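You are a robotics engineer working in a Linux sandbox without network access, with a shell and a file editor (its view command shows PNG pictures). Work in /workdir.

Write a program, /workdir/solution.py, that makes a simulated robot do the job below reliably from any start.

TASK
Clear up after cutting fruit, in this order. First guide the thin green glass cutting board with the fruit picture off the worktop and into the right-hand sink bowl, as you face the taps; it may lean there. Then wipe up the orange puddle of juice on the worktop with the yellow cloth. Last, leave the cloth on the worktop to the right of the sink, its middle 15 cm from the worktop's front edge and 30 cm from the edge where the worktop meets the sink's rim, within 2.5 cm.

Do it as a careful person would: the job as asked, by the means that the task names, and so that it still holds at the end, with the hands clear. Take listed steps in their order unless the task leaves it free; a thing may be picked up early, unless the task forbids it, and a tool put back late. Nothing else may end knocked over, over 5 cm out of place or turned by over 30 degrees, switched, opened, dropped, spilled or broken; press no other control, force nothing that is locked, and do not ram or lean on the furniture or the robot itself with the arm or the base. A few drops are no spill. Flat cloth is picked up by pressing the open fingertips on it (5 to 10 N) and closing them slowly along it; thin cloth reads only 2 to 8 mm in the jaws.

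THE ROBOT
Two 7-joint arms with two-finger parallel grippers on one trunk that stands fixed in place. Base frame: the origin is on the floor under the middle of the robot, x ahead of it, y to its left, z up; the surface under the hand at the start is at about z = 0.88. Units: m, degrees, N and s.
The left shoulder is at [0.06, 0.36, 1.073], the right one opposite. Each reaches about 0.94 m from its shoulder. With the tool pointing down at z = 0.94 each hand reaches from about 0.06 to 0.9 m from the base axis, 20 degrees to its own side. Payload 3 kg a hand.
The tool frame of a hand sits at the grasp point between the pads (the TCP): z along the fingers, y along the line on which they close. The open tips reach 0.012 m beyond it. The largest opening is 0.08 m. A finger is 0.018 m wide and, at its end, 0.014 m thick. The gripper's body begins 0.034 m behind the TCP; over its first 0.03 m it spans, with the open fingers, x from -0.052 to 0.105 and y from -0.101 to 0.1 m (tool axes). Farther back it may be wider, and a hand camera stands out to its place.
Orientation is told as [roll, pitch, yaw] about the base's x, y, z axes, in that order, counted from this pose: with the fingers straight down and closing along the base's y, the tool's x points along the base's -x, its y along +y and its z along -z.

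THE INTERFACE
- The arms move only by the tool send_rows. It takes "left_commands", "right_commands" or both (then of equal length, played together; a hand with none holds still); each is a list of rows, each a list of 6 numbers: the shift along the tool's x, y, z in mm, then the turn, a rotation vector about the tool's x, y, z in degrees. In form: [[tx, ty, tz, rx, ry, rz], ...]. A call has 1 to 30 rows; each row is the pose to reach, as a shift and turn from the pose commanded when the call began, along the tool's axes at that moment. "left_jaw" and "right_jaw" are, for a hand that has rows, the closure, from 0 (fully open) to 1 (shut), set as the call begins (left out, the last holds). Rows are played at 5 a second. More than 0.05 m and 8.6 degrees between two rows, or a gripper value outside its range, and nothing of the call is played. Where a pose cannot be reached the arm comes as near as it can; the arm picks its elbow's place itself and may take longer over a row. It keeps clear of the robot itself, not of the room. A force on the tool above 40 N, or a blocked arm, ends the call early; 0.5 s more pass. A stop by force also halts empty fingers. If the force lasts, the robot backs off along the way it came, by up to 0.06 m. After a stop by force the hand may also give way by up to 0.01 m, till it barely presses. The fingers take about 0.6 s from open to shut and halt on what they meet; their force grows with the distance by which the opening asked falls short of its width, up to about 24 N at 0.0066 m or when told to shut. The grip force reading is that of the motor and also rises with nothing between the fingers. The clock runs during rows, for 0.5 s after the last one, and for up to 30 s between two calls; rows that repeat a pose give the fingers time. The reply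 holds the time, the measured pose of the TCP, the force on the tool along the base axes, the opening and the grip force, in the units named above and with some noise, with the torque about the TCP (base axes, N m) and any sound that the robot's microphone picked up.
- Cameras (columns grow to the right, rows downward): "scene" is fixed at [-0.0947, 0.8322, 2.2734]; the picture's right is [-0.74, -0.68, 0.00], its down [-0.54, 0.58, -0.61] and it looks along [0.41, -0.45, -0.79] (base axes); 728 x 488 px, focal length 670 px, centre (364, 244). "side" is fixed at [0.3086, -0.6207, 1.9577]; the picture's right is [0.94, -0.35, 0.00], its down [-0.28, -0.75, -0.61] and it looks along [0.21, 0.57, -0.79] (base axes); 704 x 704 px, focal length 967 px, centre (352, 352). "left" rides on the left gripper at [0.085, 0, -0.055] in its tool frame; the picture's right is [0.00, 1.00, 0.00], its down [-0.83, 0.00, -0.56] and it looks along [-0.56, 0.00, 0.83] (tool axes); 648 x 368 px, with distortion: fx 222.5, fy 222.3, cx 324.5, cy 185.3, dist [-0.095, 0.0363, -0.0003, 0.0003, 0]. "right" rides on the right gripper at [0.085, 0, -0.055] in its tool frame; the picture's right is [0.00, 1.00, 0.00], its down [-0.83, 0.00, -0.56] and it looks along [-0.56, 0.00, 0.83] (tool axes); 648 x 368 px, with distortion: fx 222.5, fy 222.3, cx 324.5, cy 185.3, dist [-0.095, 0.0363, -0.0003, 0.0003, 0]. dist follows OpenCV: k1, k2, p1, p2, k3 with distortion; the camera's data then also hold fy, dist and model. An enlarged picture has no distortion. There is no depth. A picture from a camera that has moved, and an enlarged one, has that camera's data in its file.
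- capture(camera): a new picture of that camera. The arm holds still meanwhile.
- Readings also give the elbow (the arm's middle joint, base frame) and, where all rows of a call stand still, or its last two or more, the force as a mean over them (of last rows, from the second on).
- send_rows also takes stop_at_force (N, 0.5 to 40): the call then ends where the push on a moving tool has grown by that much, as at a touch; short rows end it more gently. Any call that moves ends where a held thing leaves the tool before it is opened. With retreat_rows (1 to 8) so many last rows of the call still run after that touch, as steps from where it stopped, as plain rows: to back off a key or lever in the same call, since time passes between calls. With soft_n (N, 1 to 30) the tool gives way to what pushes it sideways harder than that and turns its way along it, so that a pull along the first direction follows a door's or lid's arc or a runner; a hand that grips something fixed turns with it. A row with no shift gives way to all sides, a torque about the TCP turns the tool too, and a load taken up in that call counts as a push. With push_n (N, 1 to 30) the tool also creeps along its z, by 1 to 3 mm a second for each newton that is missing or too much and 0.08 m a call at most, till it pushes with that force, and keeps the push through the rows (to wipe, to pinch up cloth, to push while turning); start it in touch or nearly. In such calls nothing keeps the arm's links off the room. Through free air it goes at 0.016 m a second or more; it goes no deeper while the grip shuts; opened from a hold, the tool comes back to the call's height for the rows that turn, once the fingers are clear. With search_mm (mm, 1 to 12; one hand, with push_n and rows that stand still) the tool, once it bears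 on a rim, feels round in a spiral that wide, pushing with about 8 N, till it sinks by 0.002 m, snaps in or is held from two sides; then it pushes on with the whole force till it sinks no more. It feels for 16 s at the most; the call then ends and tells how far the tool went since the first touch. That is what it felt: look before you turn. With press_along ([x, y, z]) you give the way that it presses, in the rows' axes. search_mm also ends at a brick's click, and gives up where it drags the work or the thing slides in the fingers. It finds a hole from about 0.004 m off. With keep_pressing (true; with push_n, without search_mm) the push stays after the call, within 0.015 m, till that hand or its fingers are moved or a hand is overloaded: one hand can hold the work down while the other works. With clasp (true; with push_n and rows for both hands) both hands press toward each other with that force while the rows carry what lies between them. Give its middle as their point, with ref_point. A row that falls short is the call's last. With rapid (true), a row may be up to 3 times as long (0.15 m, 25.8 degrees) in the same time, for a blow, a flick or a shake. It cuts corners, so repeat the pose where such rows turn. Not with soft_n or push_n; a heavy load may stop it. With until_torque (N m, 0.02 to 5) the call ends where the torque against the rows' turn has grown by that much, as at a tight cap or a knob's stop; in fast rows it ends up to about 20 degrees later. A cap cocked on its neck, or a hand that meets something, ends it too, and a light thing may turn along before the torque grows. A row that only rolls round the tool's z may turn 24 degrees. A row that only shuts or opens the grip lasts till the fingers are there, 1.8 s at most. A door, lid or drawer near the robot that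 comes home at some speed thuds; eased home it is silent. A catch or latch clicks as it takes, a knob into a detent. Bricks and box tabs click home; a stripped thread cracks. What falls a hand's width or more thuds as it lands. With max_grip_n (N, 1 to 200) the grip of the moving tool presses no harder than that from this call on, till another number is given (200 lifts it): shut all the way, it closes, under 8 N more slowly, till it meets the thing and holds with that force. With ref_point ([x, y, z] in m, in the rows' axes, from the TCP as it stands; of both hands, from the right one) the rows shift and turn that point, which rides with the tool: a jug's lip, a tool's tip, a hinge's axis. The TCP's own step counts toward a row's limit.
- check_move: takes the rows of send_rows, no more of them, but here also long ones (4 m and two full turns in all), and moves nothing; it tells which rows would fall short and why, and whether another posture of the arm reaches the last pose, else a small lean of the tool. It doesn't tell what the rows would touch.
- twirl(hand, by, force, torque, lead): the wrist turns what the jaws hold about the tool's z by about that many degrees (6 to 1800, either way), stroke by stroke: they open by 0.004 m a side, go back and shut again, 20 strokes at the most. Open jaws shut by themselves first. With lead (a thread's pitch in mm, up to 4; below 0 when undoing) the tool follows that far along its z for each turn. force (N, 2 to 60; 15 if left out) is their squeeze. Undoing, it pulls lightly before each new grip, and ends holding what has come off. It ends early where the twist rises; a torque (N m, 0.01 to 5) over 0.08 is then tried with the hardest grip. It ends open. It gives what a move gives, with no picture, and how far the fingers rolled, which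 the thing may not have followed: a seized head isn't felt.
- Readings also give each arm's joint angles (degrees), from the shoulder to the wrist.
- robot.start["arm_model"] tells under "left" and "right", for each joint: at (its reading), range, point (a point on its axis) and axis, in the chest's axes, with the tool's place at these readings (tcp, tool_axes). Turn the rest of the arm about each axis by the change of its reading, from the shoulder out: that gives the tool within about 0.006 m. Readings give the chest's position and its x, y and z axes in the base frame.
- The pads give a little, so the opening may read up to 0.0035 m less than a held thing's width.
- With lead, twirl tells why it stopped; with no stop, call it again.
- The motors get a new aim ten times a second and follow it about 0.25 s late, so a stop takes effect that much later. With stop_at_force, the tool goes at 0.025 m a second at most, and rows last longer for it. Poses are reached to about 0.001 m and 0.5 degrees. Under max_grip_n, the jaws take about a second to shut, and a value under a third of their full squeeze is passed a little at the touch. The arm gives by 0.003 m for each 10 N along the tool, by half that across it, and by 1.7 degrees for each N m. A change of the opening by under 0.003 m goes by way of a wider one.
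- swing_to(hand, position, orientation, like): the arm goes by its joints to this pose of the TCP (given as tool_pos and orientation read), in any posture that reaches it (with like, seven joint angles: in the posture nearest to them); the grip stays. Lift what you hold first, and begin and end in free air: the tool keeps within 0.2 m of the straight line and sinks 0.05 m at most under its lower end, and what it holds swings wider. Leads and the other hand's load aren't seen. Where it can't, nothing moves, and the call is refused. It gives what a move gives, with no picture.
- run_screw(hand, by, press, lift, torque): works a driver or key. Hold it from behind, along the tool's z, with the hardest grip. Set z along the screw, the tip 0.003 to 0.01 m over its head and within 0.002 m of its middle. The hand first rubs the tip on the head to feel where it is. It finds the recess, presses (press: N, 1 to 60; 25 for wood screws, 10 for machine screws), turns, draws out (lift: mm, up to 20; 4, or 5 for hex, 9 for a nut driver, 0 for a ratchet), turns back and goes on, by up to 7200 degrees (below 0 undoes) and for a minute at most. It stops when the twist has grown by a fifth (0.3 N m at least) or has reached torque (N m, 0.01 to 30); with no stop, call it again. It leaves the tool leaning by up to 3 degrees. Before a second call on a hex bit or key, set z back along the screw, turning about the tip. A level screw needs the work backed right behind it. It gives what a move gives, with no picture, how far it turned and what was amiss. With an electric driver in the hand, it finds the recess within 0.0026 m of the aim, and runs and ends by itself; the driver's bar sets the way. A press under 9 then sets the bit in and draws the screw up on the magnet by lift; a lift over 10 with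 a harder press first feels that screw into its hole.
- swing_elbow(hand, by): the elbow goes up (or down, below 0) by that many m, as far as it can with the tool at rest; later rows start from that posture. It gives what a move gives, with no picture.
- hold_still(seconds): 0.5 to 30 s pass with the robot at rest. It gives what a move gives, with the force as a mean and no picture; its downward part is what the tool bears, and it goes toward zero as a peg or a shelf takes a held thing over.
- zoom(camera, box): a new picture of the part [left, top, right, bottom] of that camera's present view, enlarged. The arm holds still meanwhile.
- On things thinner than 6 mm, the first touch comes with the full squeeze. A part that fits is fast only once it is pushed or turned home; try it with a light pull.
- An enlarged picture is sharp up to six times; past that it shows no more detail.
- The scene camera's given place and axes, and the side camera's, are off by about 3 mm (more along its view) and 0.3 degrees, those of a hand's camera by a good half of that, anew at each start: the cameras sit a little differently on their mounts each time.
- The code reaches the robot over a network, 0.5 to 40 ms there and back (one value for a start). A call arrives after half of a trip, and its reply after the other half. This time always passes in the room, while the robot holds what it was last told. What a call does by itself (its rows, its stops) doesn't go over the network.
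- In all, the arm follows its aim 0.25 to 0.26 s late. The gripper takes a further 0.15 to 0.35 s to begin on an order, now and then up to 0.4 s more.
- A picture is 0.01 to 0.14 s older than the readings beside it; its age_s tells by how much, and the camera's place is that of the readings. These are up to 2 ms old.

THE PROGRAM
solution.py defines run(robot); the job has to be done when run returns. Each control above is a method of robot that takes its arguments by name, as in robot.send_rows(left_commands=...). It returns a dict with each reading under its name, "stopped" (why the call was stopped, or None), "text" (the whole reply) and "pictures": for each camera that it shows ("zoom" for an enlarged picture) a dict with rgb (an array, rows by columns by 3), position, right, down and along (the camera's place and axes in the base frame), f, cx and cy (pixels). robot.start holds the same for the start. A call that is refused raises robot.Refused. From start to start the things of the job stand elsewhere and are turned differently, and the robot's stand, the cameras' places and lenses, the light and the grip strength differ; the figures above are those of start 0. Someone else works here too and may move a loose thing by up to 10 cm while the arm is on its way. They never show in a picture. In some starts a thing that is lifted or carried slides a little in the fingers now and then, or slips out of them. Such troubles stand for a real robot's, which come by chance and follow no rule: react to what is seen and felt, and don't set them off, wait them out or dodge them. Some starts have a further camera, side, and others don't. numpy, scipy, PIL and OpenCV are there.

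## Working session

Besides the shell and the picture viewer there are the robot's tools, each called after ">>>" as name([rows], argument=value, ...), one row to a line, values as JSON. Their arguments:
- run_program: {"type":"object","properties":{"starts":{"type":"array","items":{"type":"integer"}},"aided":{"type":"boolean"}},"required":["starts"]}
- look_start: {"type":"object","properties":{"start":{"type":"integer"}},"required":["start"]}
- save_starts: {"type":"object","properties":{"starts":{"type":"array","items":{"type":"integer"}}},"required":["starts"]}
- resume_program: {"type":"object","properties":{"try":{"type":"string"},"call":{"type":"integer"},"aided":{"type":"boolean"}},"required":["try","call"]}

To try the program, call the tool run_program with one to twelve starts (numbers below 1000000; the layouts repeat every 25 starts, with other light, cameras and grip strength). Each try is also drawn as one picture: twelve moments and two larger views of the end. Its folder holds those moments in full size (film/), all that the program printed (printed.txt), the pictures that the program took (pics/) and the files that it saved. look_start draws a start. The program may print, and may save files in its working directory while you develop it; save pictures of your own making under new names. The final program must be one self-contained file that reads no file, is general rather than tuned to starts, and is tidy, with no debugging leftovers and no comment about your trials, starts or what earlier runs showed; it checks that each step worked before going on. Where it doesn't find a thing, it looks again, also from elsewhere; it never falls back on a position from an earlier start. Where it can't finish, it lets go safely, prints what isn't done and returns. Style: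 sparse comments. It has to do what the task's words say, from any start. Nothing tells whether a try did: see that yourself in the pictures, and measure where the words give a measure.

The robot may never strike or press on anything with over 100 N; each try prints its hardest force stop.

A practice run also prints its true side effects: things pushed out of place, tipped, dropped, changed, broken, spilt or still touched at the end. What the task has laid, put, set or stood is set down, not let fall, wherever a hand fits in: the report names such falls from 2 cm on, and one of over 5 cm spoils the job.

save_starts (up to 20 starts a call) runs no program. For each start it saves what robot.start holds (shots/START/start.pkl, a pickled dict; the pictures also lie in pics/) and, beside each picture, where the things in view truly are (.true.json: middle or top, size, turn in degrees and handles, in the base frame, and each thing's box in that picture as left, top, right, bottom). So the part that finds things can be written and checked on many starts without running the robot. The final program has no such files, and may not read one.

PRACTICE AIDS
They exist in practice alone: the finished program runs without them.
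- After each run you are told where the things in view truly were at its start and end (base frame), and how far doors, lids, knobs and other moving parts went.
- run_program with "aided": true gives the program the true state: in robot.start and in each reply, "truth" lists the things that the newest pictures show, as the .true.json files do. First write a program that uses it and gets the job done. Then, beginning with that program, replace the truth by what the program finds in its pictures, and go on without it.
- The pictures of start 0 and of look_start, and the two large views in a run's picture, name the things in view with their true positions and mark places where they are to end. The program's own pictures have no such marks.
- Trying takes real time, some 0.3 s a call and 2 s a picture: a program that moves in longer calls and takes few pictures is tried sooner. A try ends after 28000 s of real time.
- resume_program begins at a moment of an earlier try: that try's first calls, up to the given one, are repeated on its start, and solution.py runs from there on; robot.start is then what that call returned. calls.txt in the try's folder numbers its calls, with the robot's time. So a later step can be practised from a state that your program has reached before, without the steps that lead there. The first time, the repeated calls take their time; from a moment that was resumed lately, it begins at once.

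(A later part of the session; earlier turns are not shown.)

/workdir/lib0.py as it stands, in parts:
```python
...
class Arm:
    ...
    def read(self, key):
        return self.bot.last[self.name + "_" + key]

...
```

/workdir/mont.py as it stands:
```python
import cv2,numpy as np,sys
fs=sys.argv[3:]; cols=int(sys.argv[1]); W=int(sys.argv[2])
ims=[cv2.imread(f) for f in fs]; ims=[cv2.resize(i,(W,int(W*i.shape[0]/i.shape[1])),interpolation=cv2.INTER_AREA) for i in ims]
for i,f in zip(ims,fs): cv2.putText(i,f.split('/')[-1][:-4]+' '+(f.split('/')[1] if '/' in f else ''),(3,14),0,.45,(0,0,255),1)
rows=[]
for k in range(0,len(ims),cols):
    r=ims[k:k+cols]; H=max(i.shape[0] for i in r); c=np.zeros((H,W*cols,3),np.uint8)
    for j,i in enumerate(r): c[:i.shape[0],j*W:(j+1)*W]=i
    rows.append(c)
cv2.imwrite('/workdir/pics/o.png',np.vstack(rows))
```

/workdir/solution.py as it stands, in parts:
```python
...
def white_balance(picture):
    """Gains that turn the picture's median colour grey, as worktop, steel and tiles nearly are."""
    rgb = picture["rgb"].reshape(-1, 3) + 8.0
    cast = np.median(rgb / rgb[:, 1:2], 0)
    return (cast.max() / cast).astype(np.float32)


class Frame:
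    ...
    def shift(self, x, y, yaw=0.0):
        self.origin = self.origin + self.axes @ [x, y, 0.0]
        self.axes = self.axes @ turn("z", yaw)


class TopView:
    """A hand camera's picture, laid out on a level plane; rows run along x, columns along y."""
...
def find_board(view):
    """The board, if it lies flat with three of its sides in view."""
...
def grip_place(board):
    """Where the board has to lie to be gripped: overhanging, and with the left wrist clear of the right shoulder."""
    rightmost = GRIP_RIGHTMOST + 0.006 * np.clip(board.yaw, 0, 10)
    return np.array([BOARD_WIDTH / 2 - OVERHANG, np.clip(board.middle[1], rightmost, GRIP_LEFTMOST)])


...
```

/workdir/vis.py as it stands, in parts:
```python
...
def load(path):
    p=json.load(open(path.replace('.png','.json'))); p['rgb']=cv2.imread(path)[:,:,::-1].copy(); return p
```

View /workdir/pics/end_scene.png

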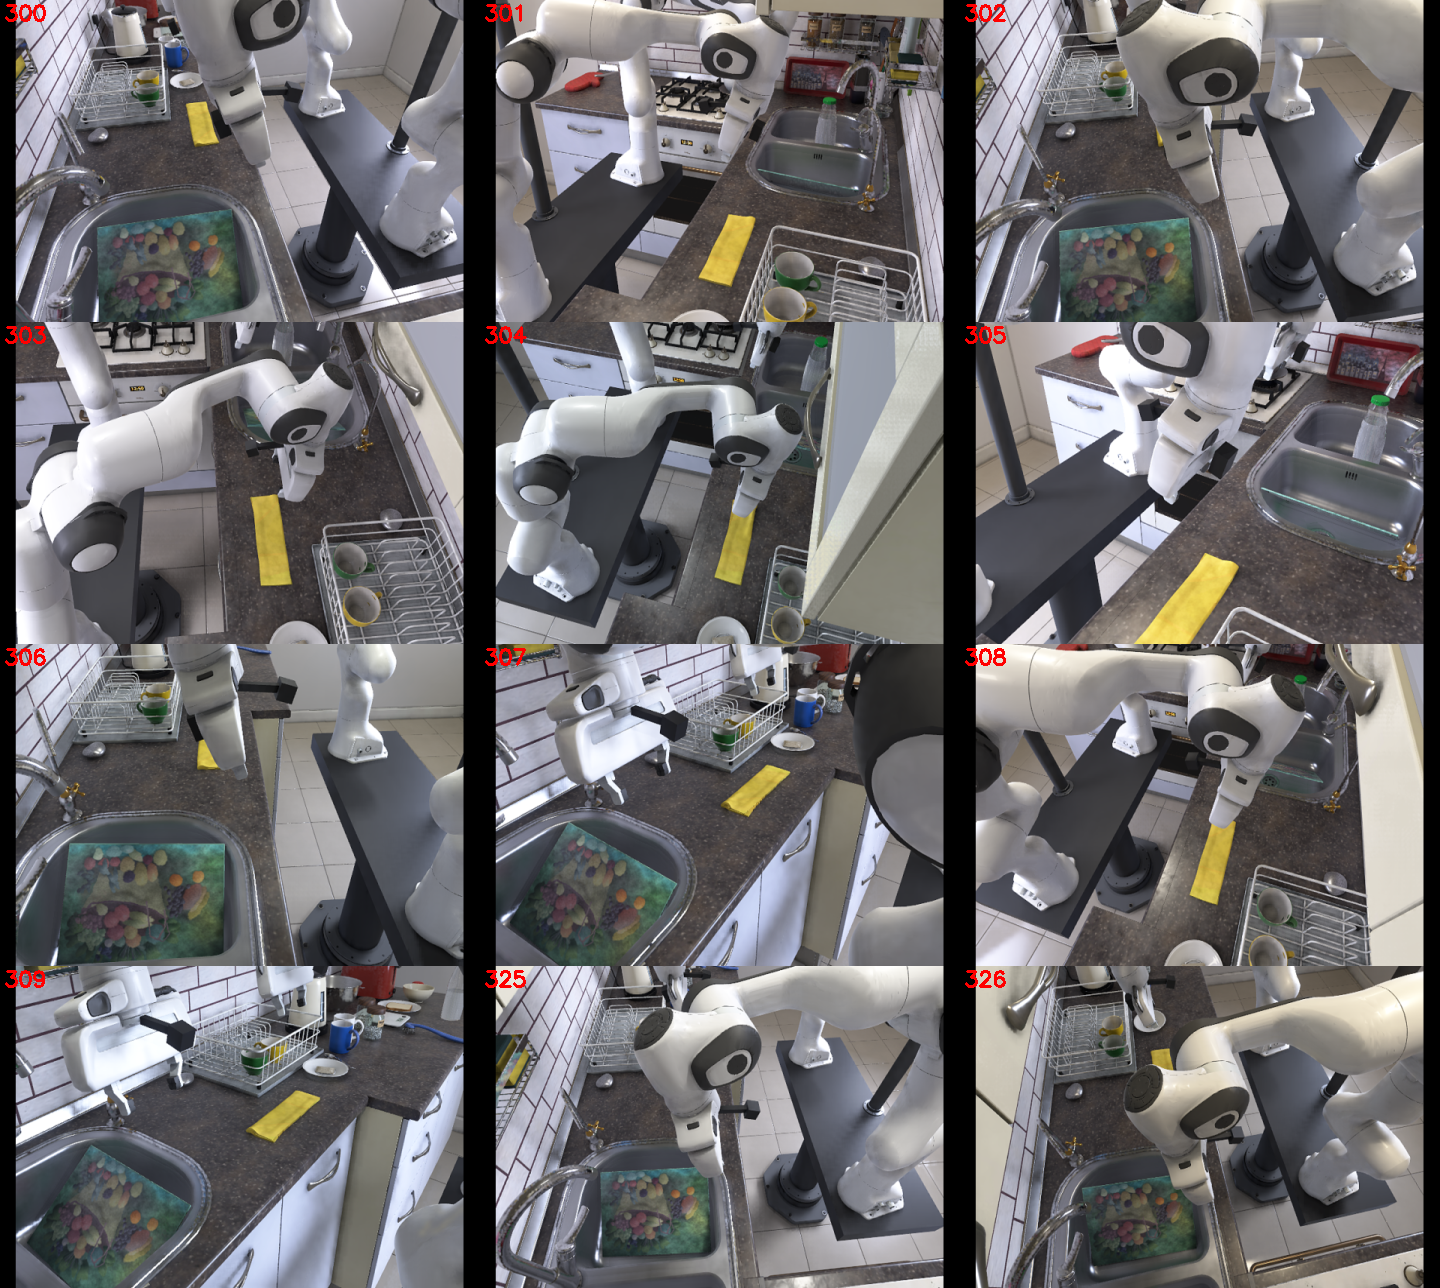

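View /workdir/pics/end_left.png

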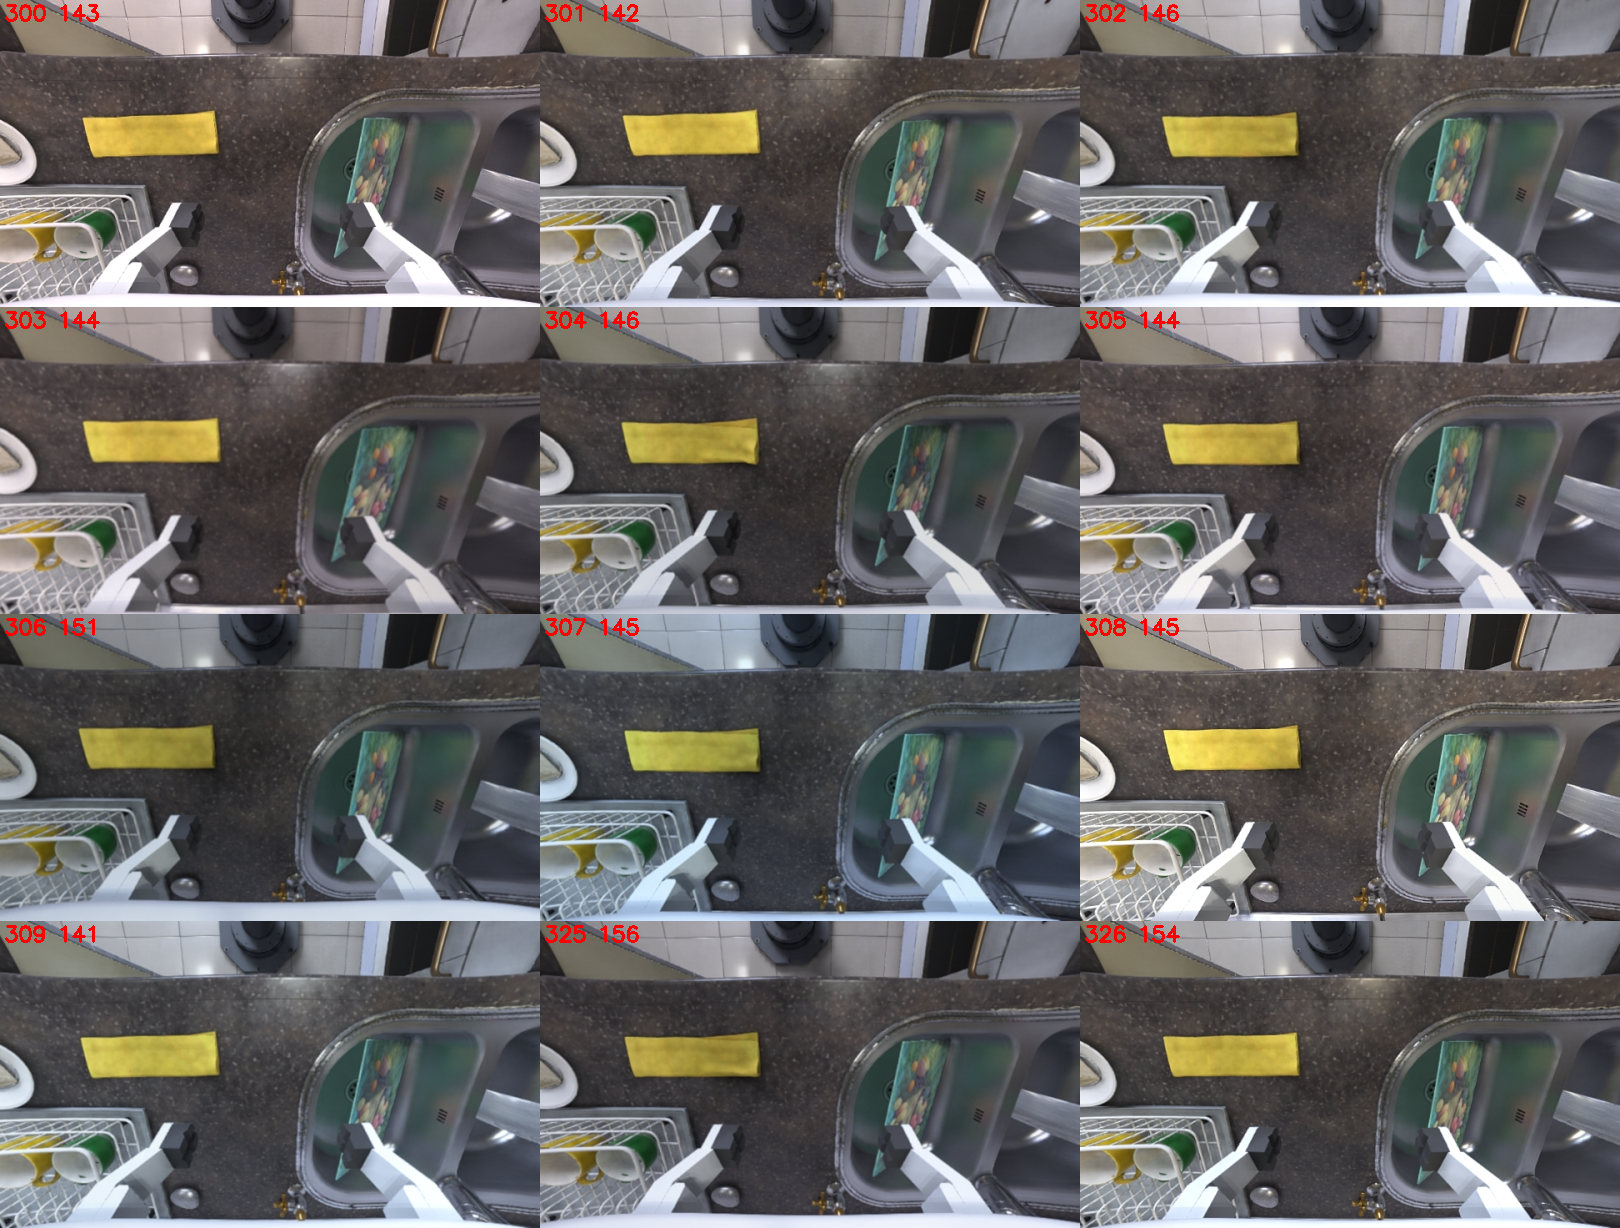

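```bash
cd /workdir && for s in 300 306 325 326; do echo $s $(ls runs/038_start$s/pics/*.png | sed 's/.*\///; s/.png//' | tr '\n' ' '); done; python3 - <<'E'
import cv2,glob,numpy as np
rows=[]
for s in (306,325,326):
    fs=[p for p in sorted(glob.glob(f'/workdir/runs/038_start{s}/pics/*.png'))][-12:]
    ims=[]
    for f in fs:
        i=cv2.resize(cv2.imread(f),(280,159),interpolation=cv2.INTER_AREA); cv2.putText(i,f'{s} '+f.split('/')[-1][:-4],(4,14),0,.45,(0,0,255),1); ims.append(i)
    rows+= [np.hstack(ims[:6]),np.hstack(ims[6:])]
cv2.imwrite('/workdir/pics/extra.png',np.vstack(rows))
E
python3 -m pyflakes solution.py 2>/dev/null; grep -n "DBG\|open(\|pickle\|truth" solution.py; python3 - <<'E'
import re
s=open('/workdir/solution.py').read()
for n in set(re.findall(r'\b[A-Z][A-Z_]{2,}\b',s))|set(re.findall(r'def (\w+)',s)):
    if len(re.findall(r'\b'+n+r'\b',s))<2: print('once:',n)
E
```

```text
300 000_left 000_right 000_scene 000_side 002_left 006_left 007_left 010_right 018_left 023_right 025_left 031_left 036_left 044_right 051_right 096_left 099_left 101_left 107_left 113_left 119_left 127_left 134_right 139_right 143_left 146_right 148_right
306 000_left 000_right 000_scene 000_side 002_left 006_left 007_left 010_right 018_left 023_right 025_left 031_left 036_left 044_right 051_right 097_left 099_left 101_left 107_left 112_left 118_left 126_left 133_right 138_right 144_right 148_right 151_left 155_right 157_right
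325 000_left 000_right 000_scene 000_side 002_left 006_left 007_left 009_left 010_left 014_right 021_left 026_right 033_left 038_right 040_left 046_left 051_left 059_right 066_right 112_left 114_left 117_left 122_left 127_left 133_left 141_left 148_right 153_right 156_left 160_right 162_right
326 000_left 000_right 000_scene 000_side 002_left 006_left 007_left 010_right 018_left 023_right 030_left 035_right 037_left 043_left 048_left 056_right 063_right 108_left 111_left 113_left 119_left 125_left 131_left 139_left 146_right 151_right 154_left 158_right 160_right
once: RETR_EXTERNAL
once: CHAIN_APPROX_NONE
once: BORDER_CONSTANT
once: MORPH_ELLIPSE
once: CC_STAT_AREA
```

View /workdir/pics/extra.png

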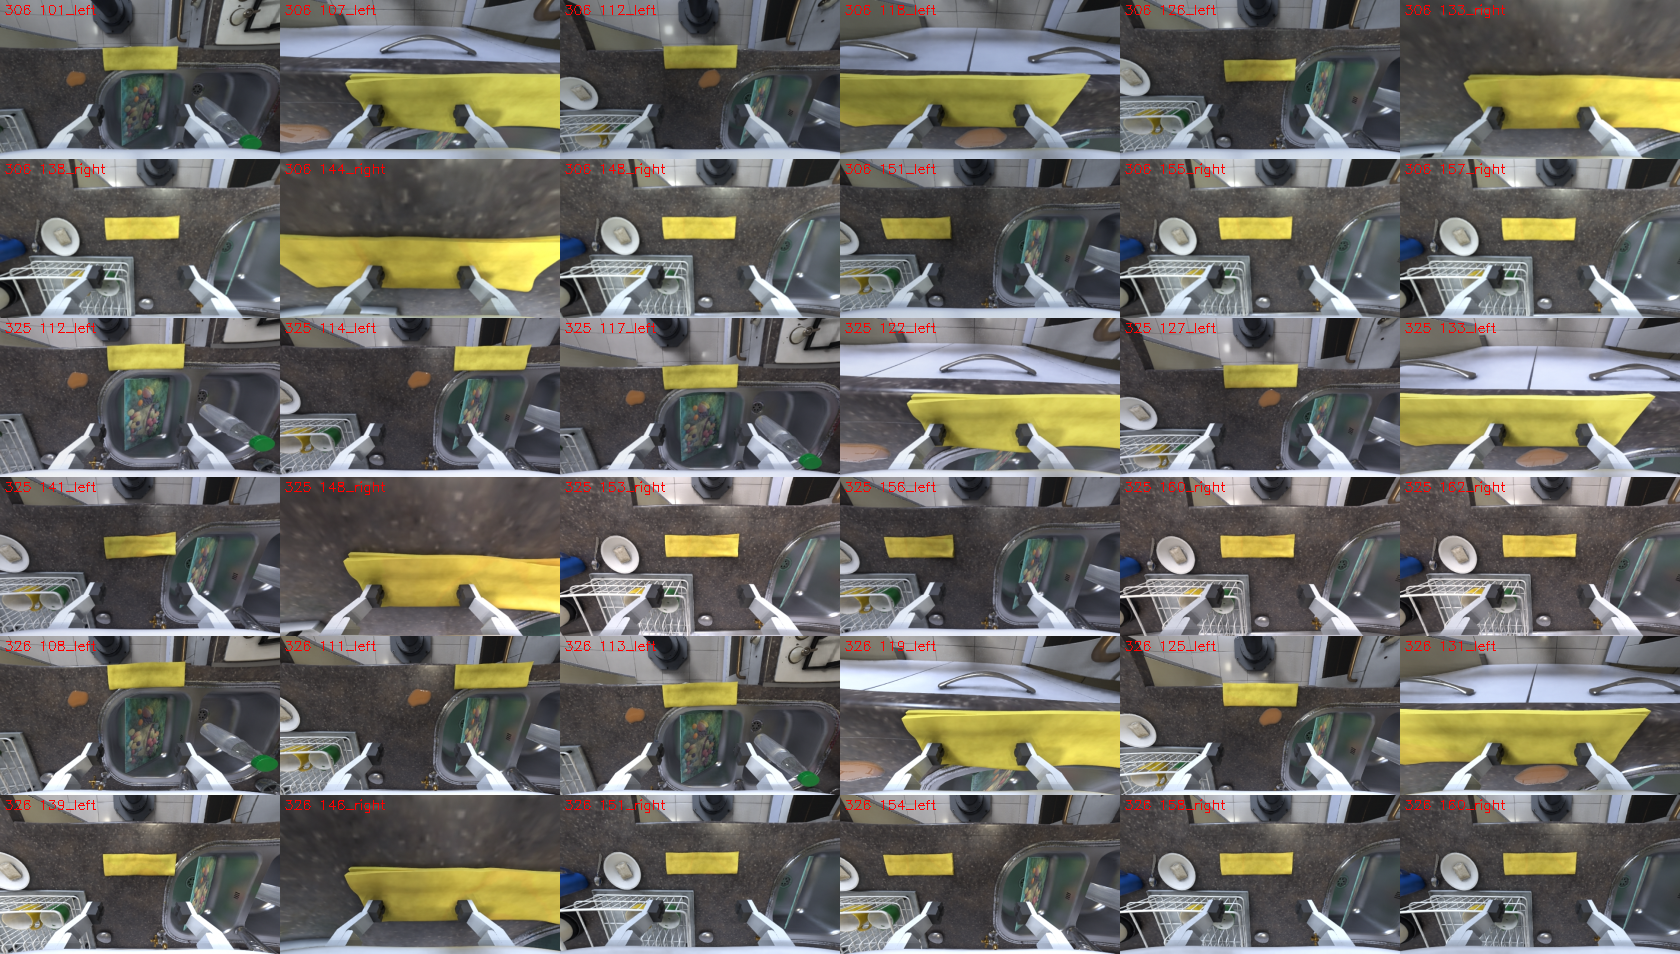

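```bash
cd /workdir && python3 mont.py 4 420 runs/038_start300/pics/{010_right,018_left,023_right}.png runs/038_start300/pics/044_right.png runs/038_start325/pics/{014_right,021_left,026_right,038_right}.png runs/038_start326/pics/{010_right,018_left,023_right,035_right}.png && python3 - <<'E'
import sys,json,cv2,numpy as np
sys.path.insert(0,'/workdir')
import solution as S
def pic(p):
    d=json.load(open(p+'.json')); d['rgb']=cv2.imread(p+'.png')[...,::-1].copy(); return d
for s,o,names in ((300,(.48,.17),['010','023']),(325,(.48,.17),['014','026','038']),(326,(.43,.17),['010','023','035'])):
    r=f'/workdir/runs/038_start{s}/pics/'
    bal=S.white_balance(pic(r+'000_right')); f=S.Frame(); f.shift(*o)
    for n in names:
        try:
            b=S.find_board(S.TopView(pic(r+n+'_right'),bal,f,.884)); print(s,n,np.round(b.middle,4),round(b.yaw,1), 'target',np.round(S.grip_place(b),3))
        except Exception as e: print(s,n,repr(e))
E
```

```text
300 010 [ 0.1336 -0.3097] -0.1 target [ 0.068 -0.31 ]
300 023 [ 0.0727 -0.31  ] 0.1 target [ 0.068 -0.31 ]
325 014 [ 0.1347 -0.3121] -0.0 target [ 0.068 -0.312]
325 026 [ 0.0768 -0.3152] -0.4 target [ 0.068 -0.315]
325 038 [ 0.0677 -0.3141] -0.2 target [ 0.068 -0.314]
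326 010 [ 0.1348 -0.3104] 0.0 target [ 0.068 -0.31 ]
326 023 [ 0.0909 -0.3106] -1.1 target [ 0.068 -0.311]
326 035 [ 0.0755 -0.3102] -1.2 target [ 0.068 -0.31 ]
```

View /workdir/pics/o.png

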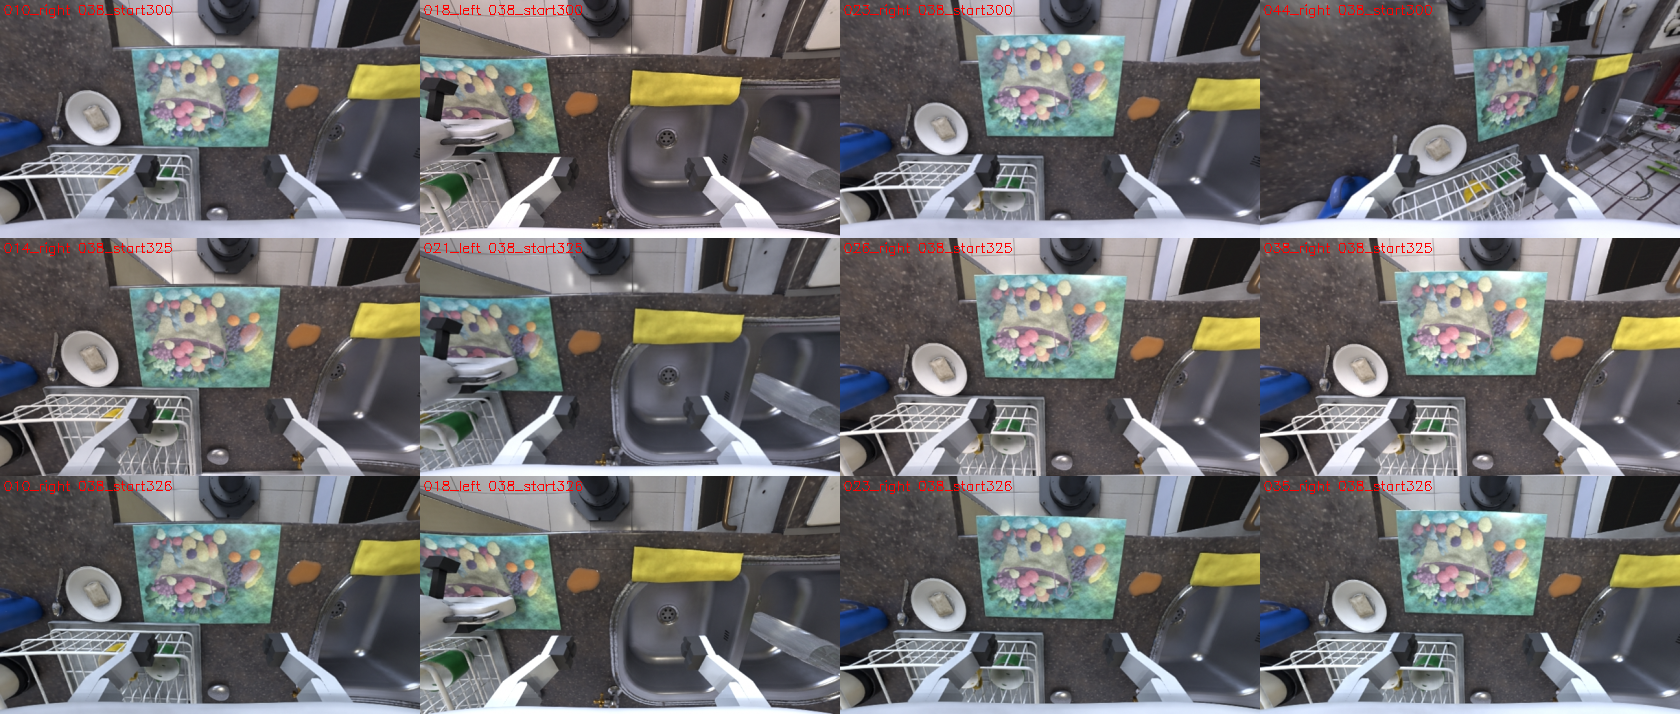

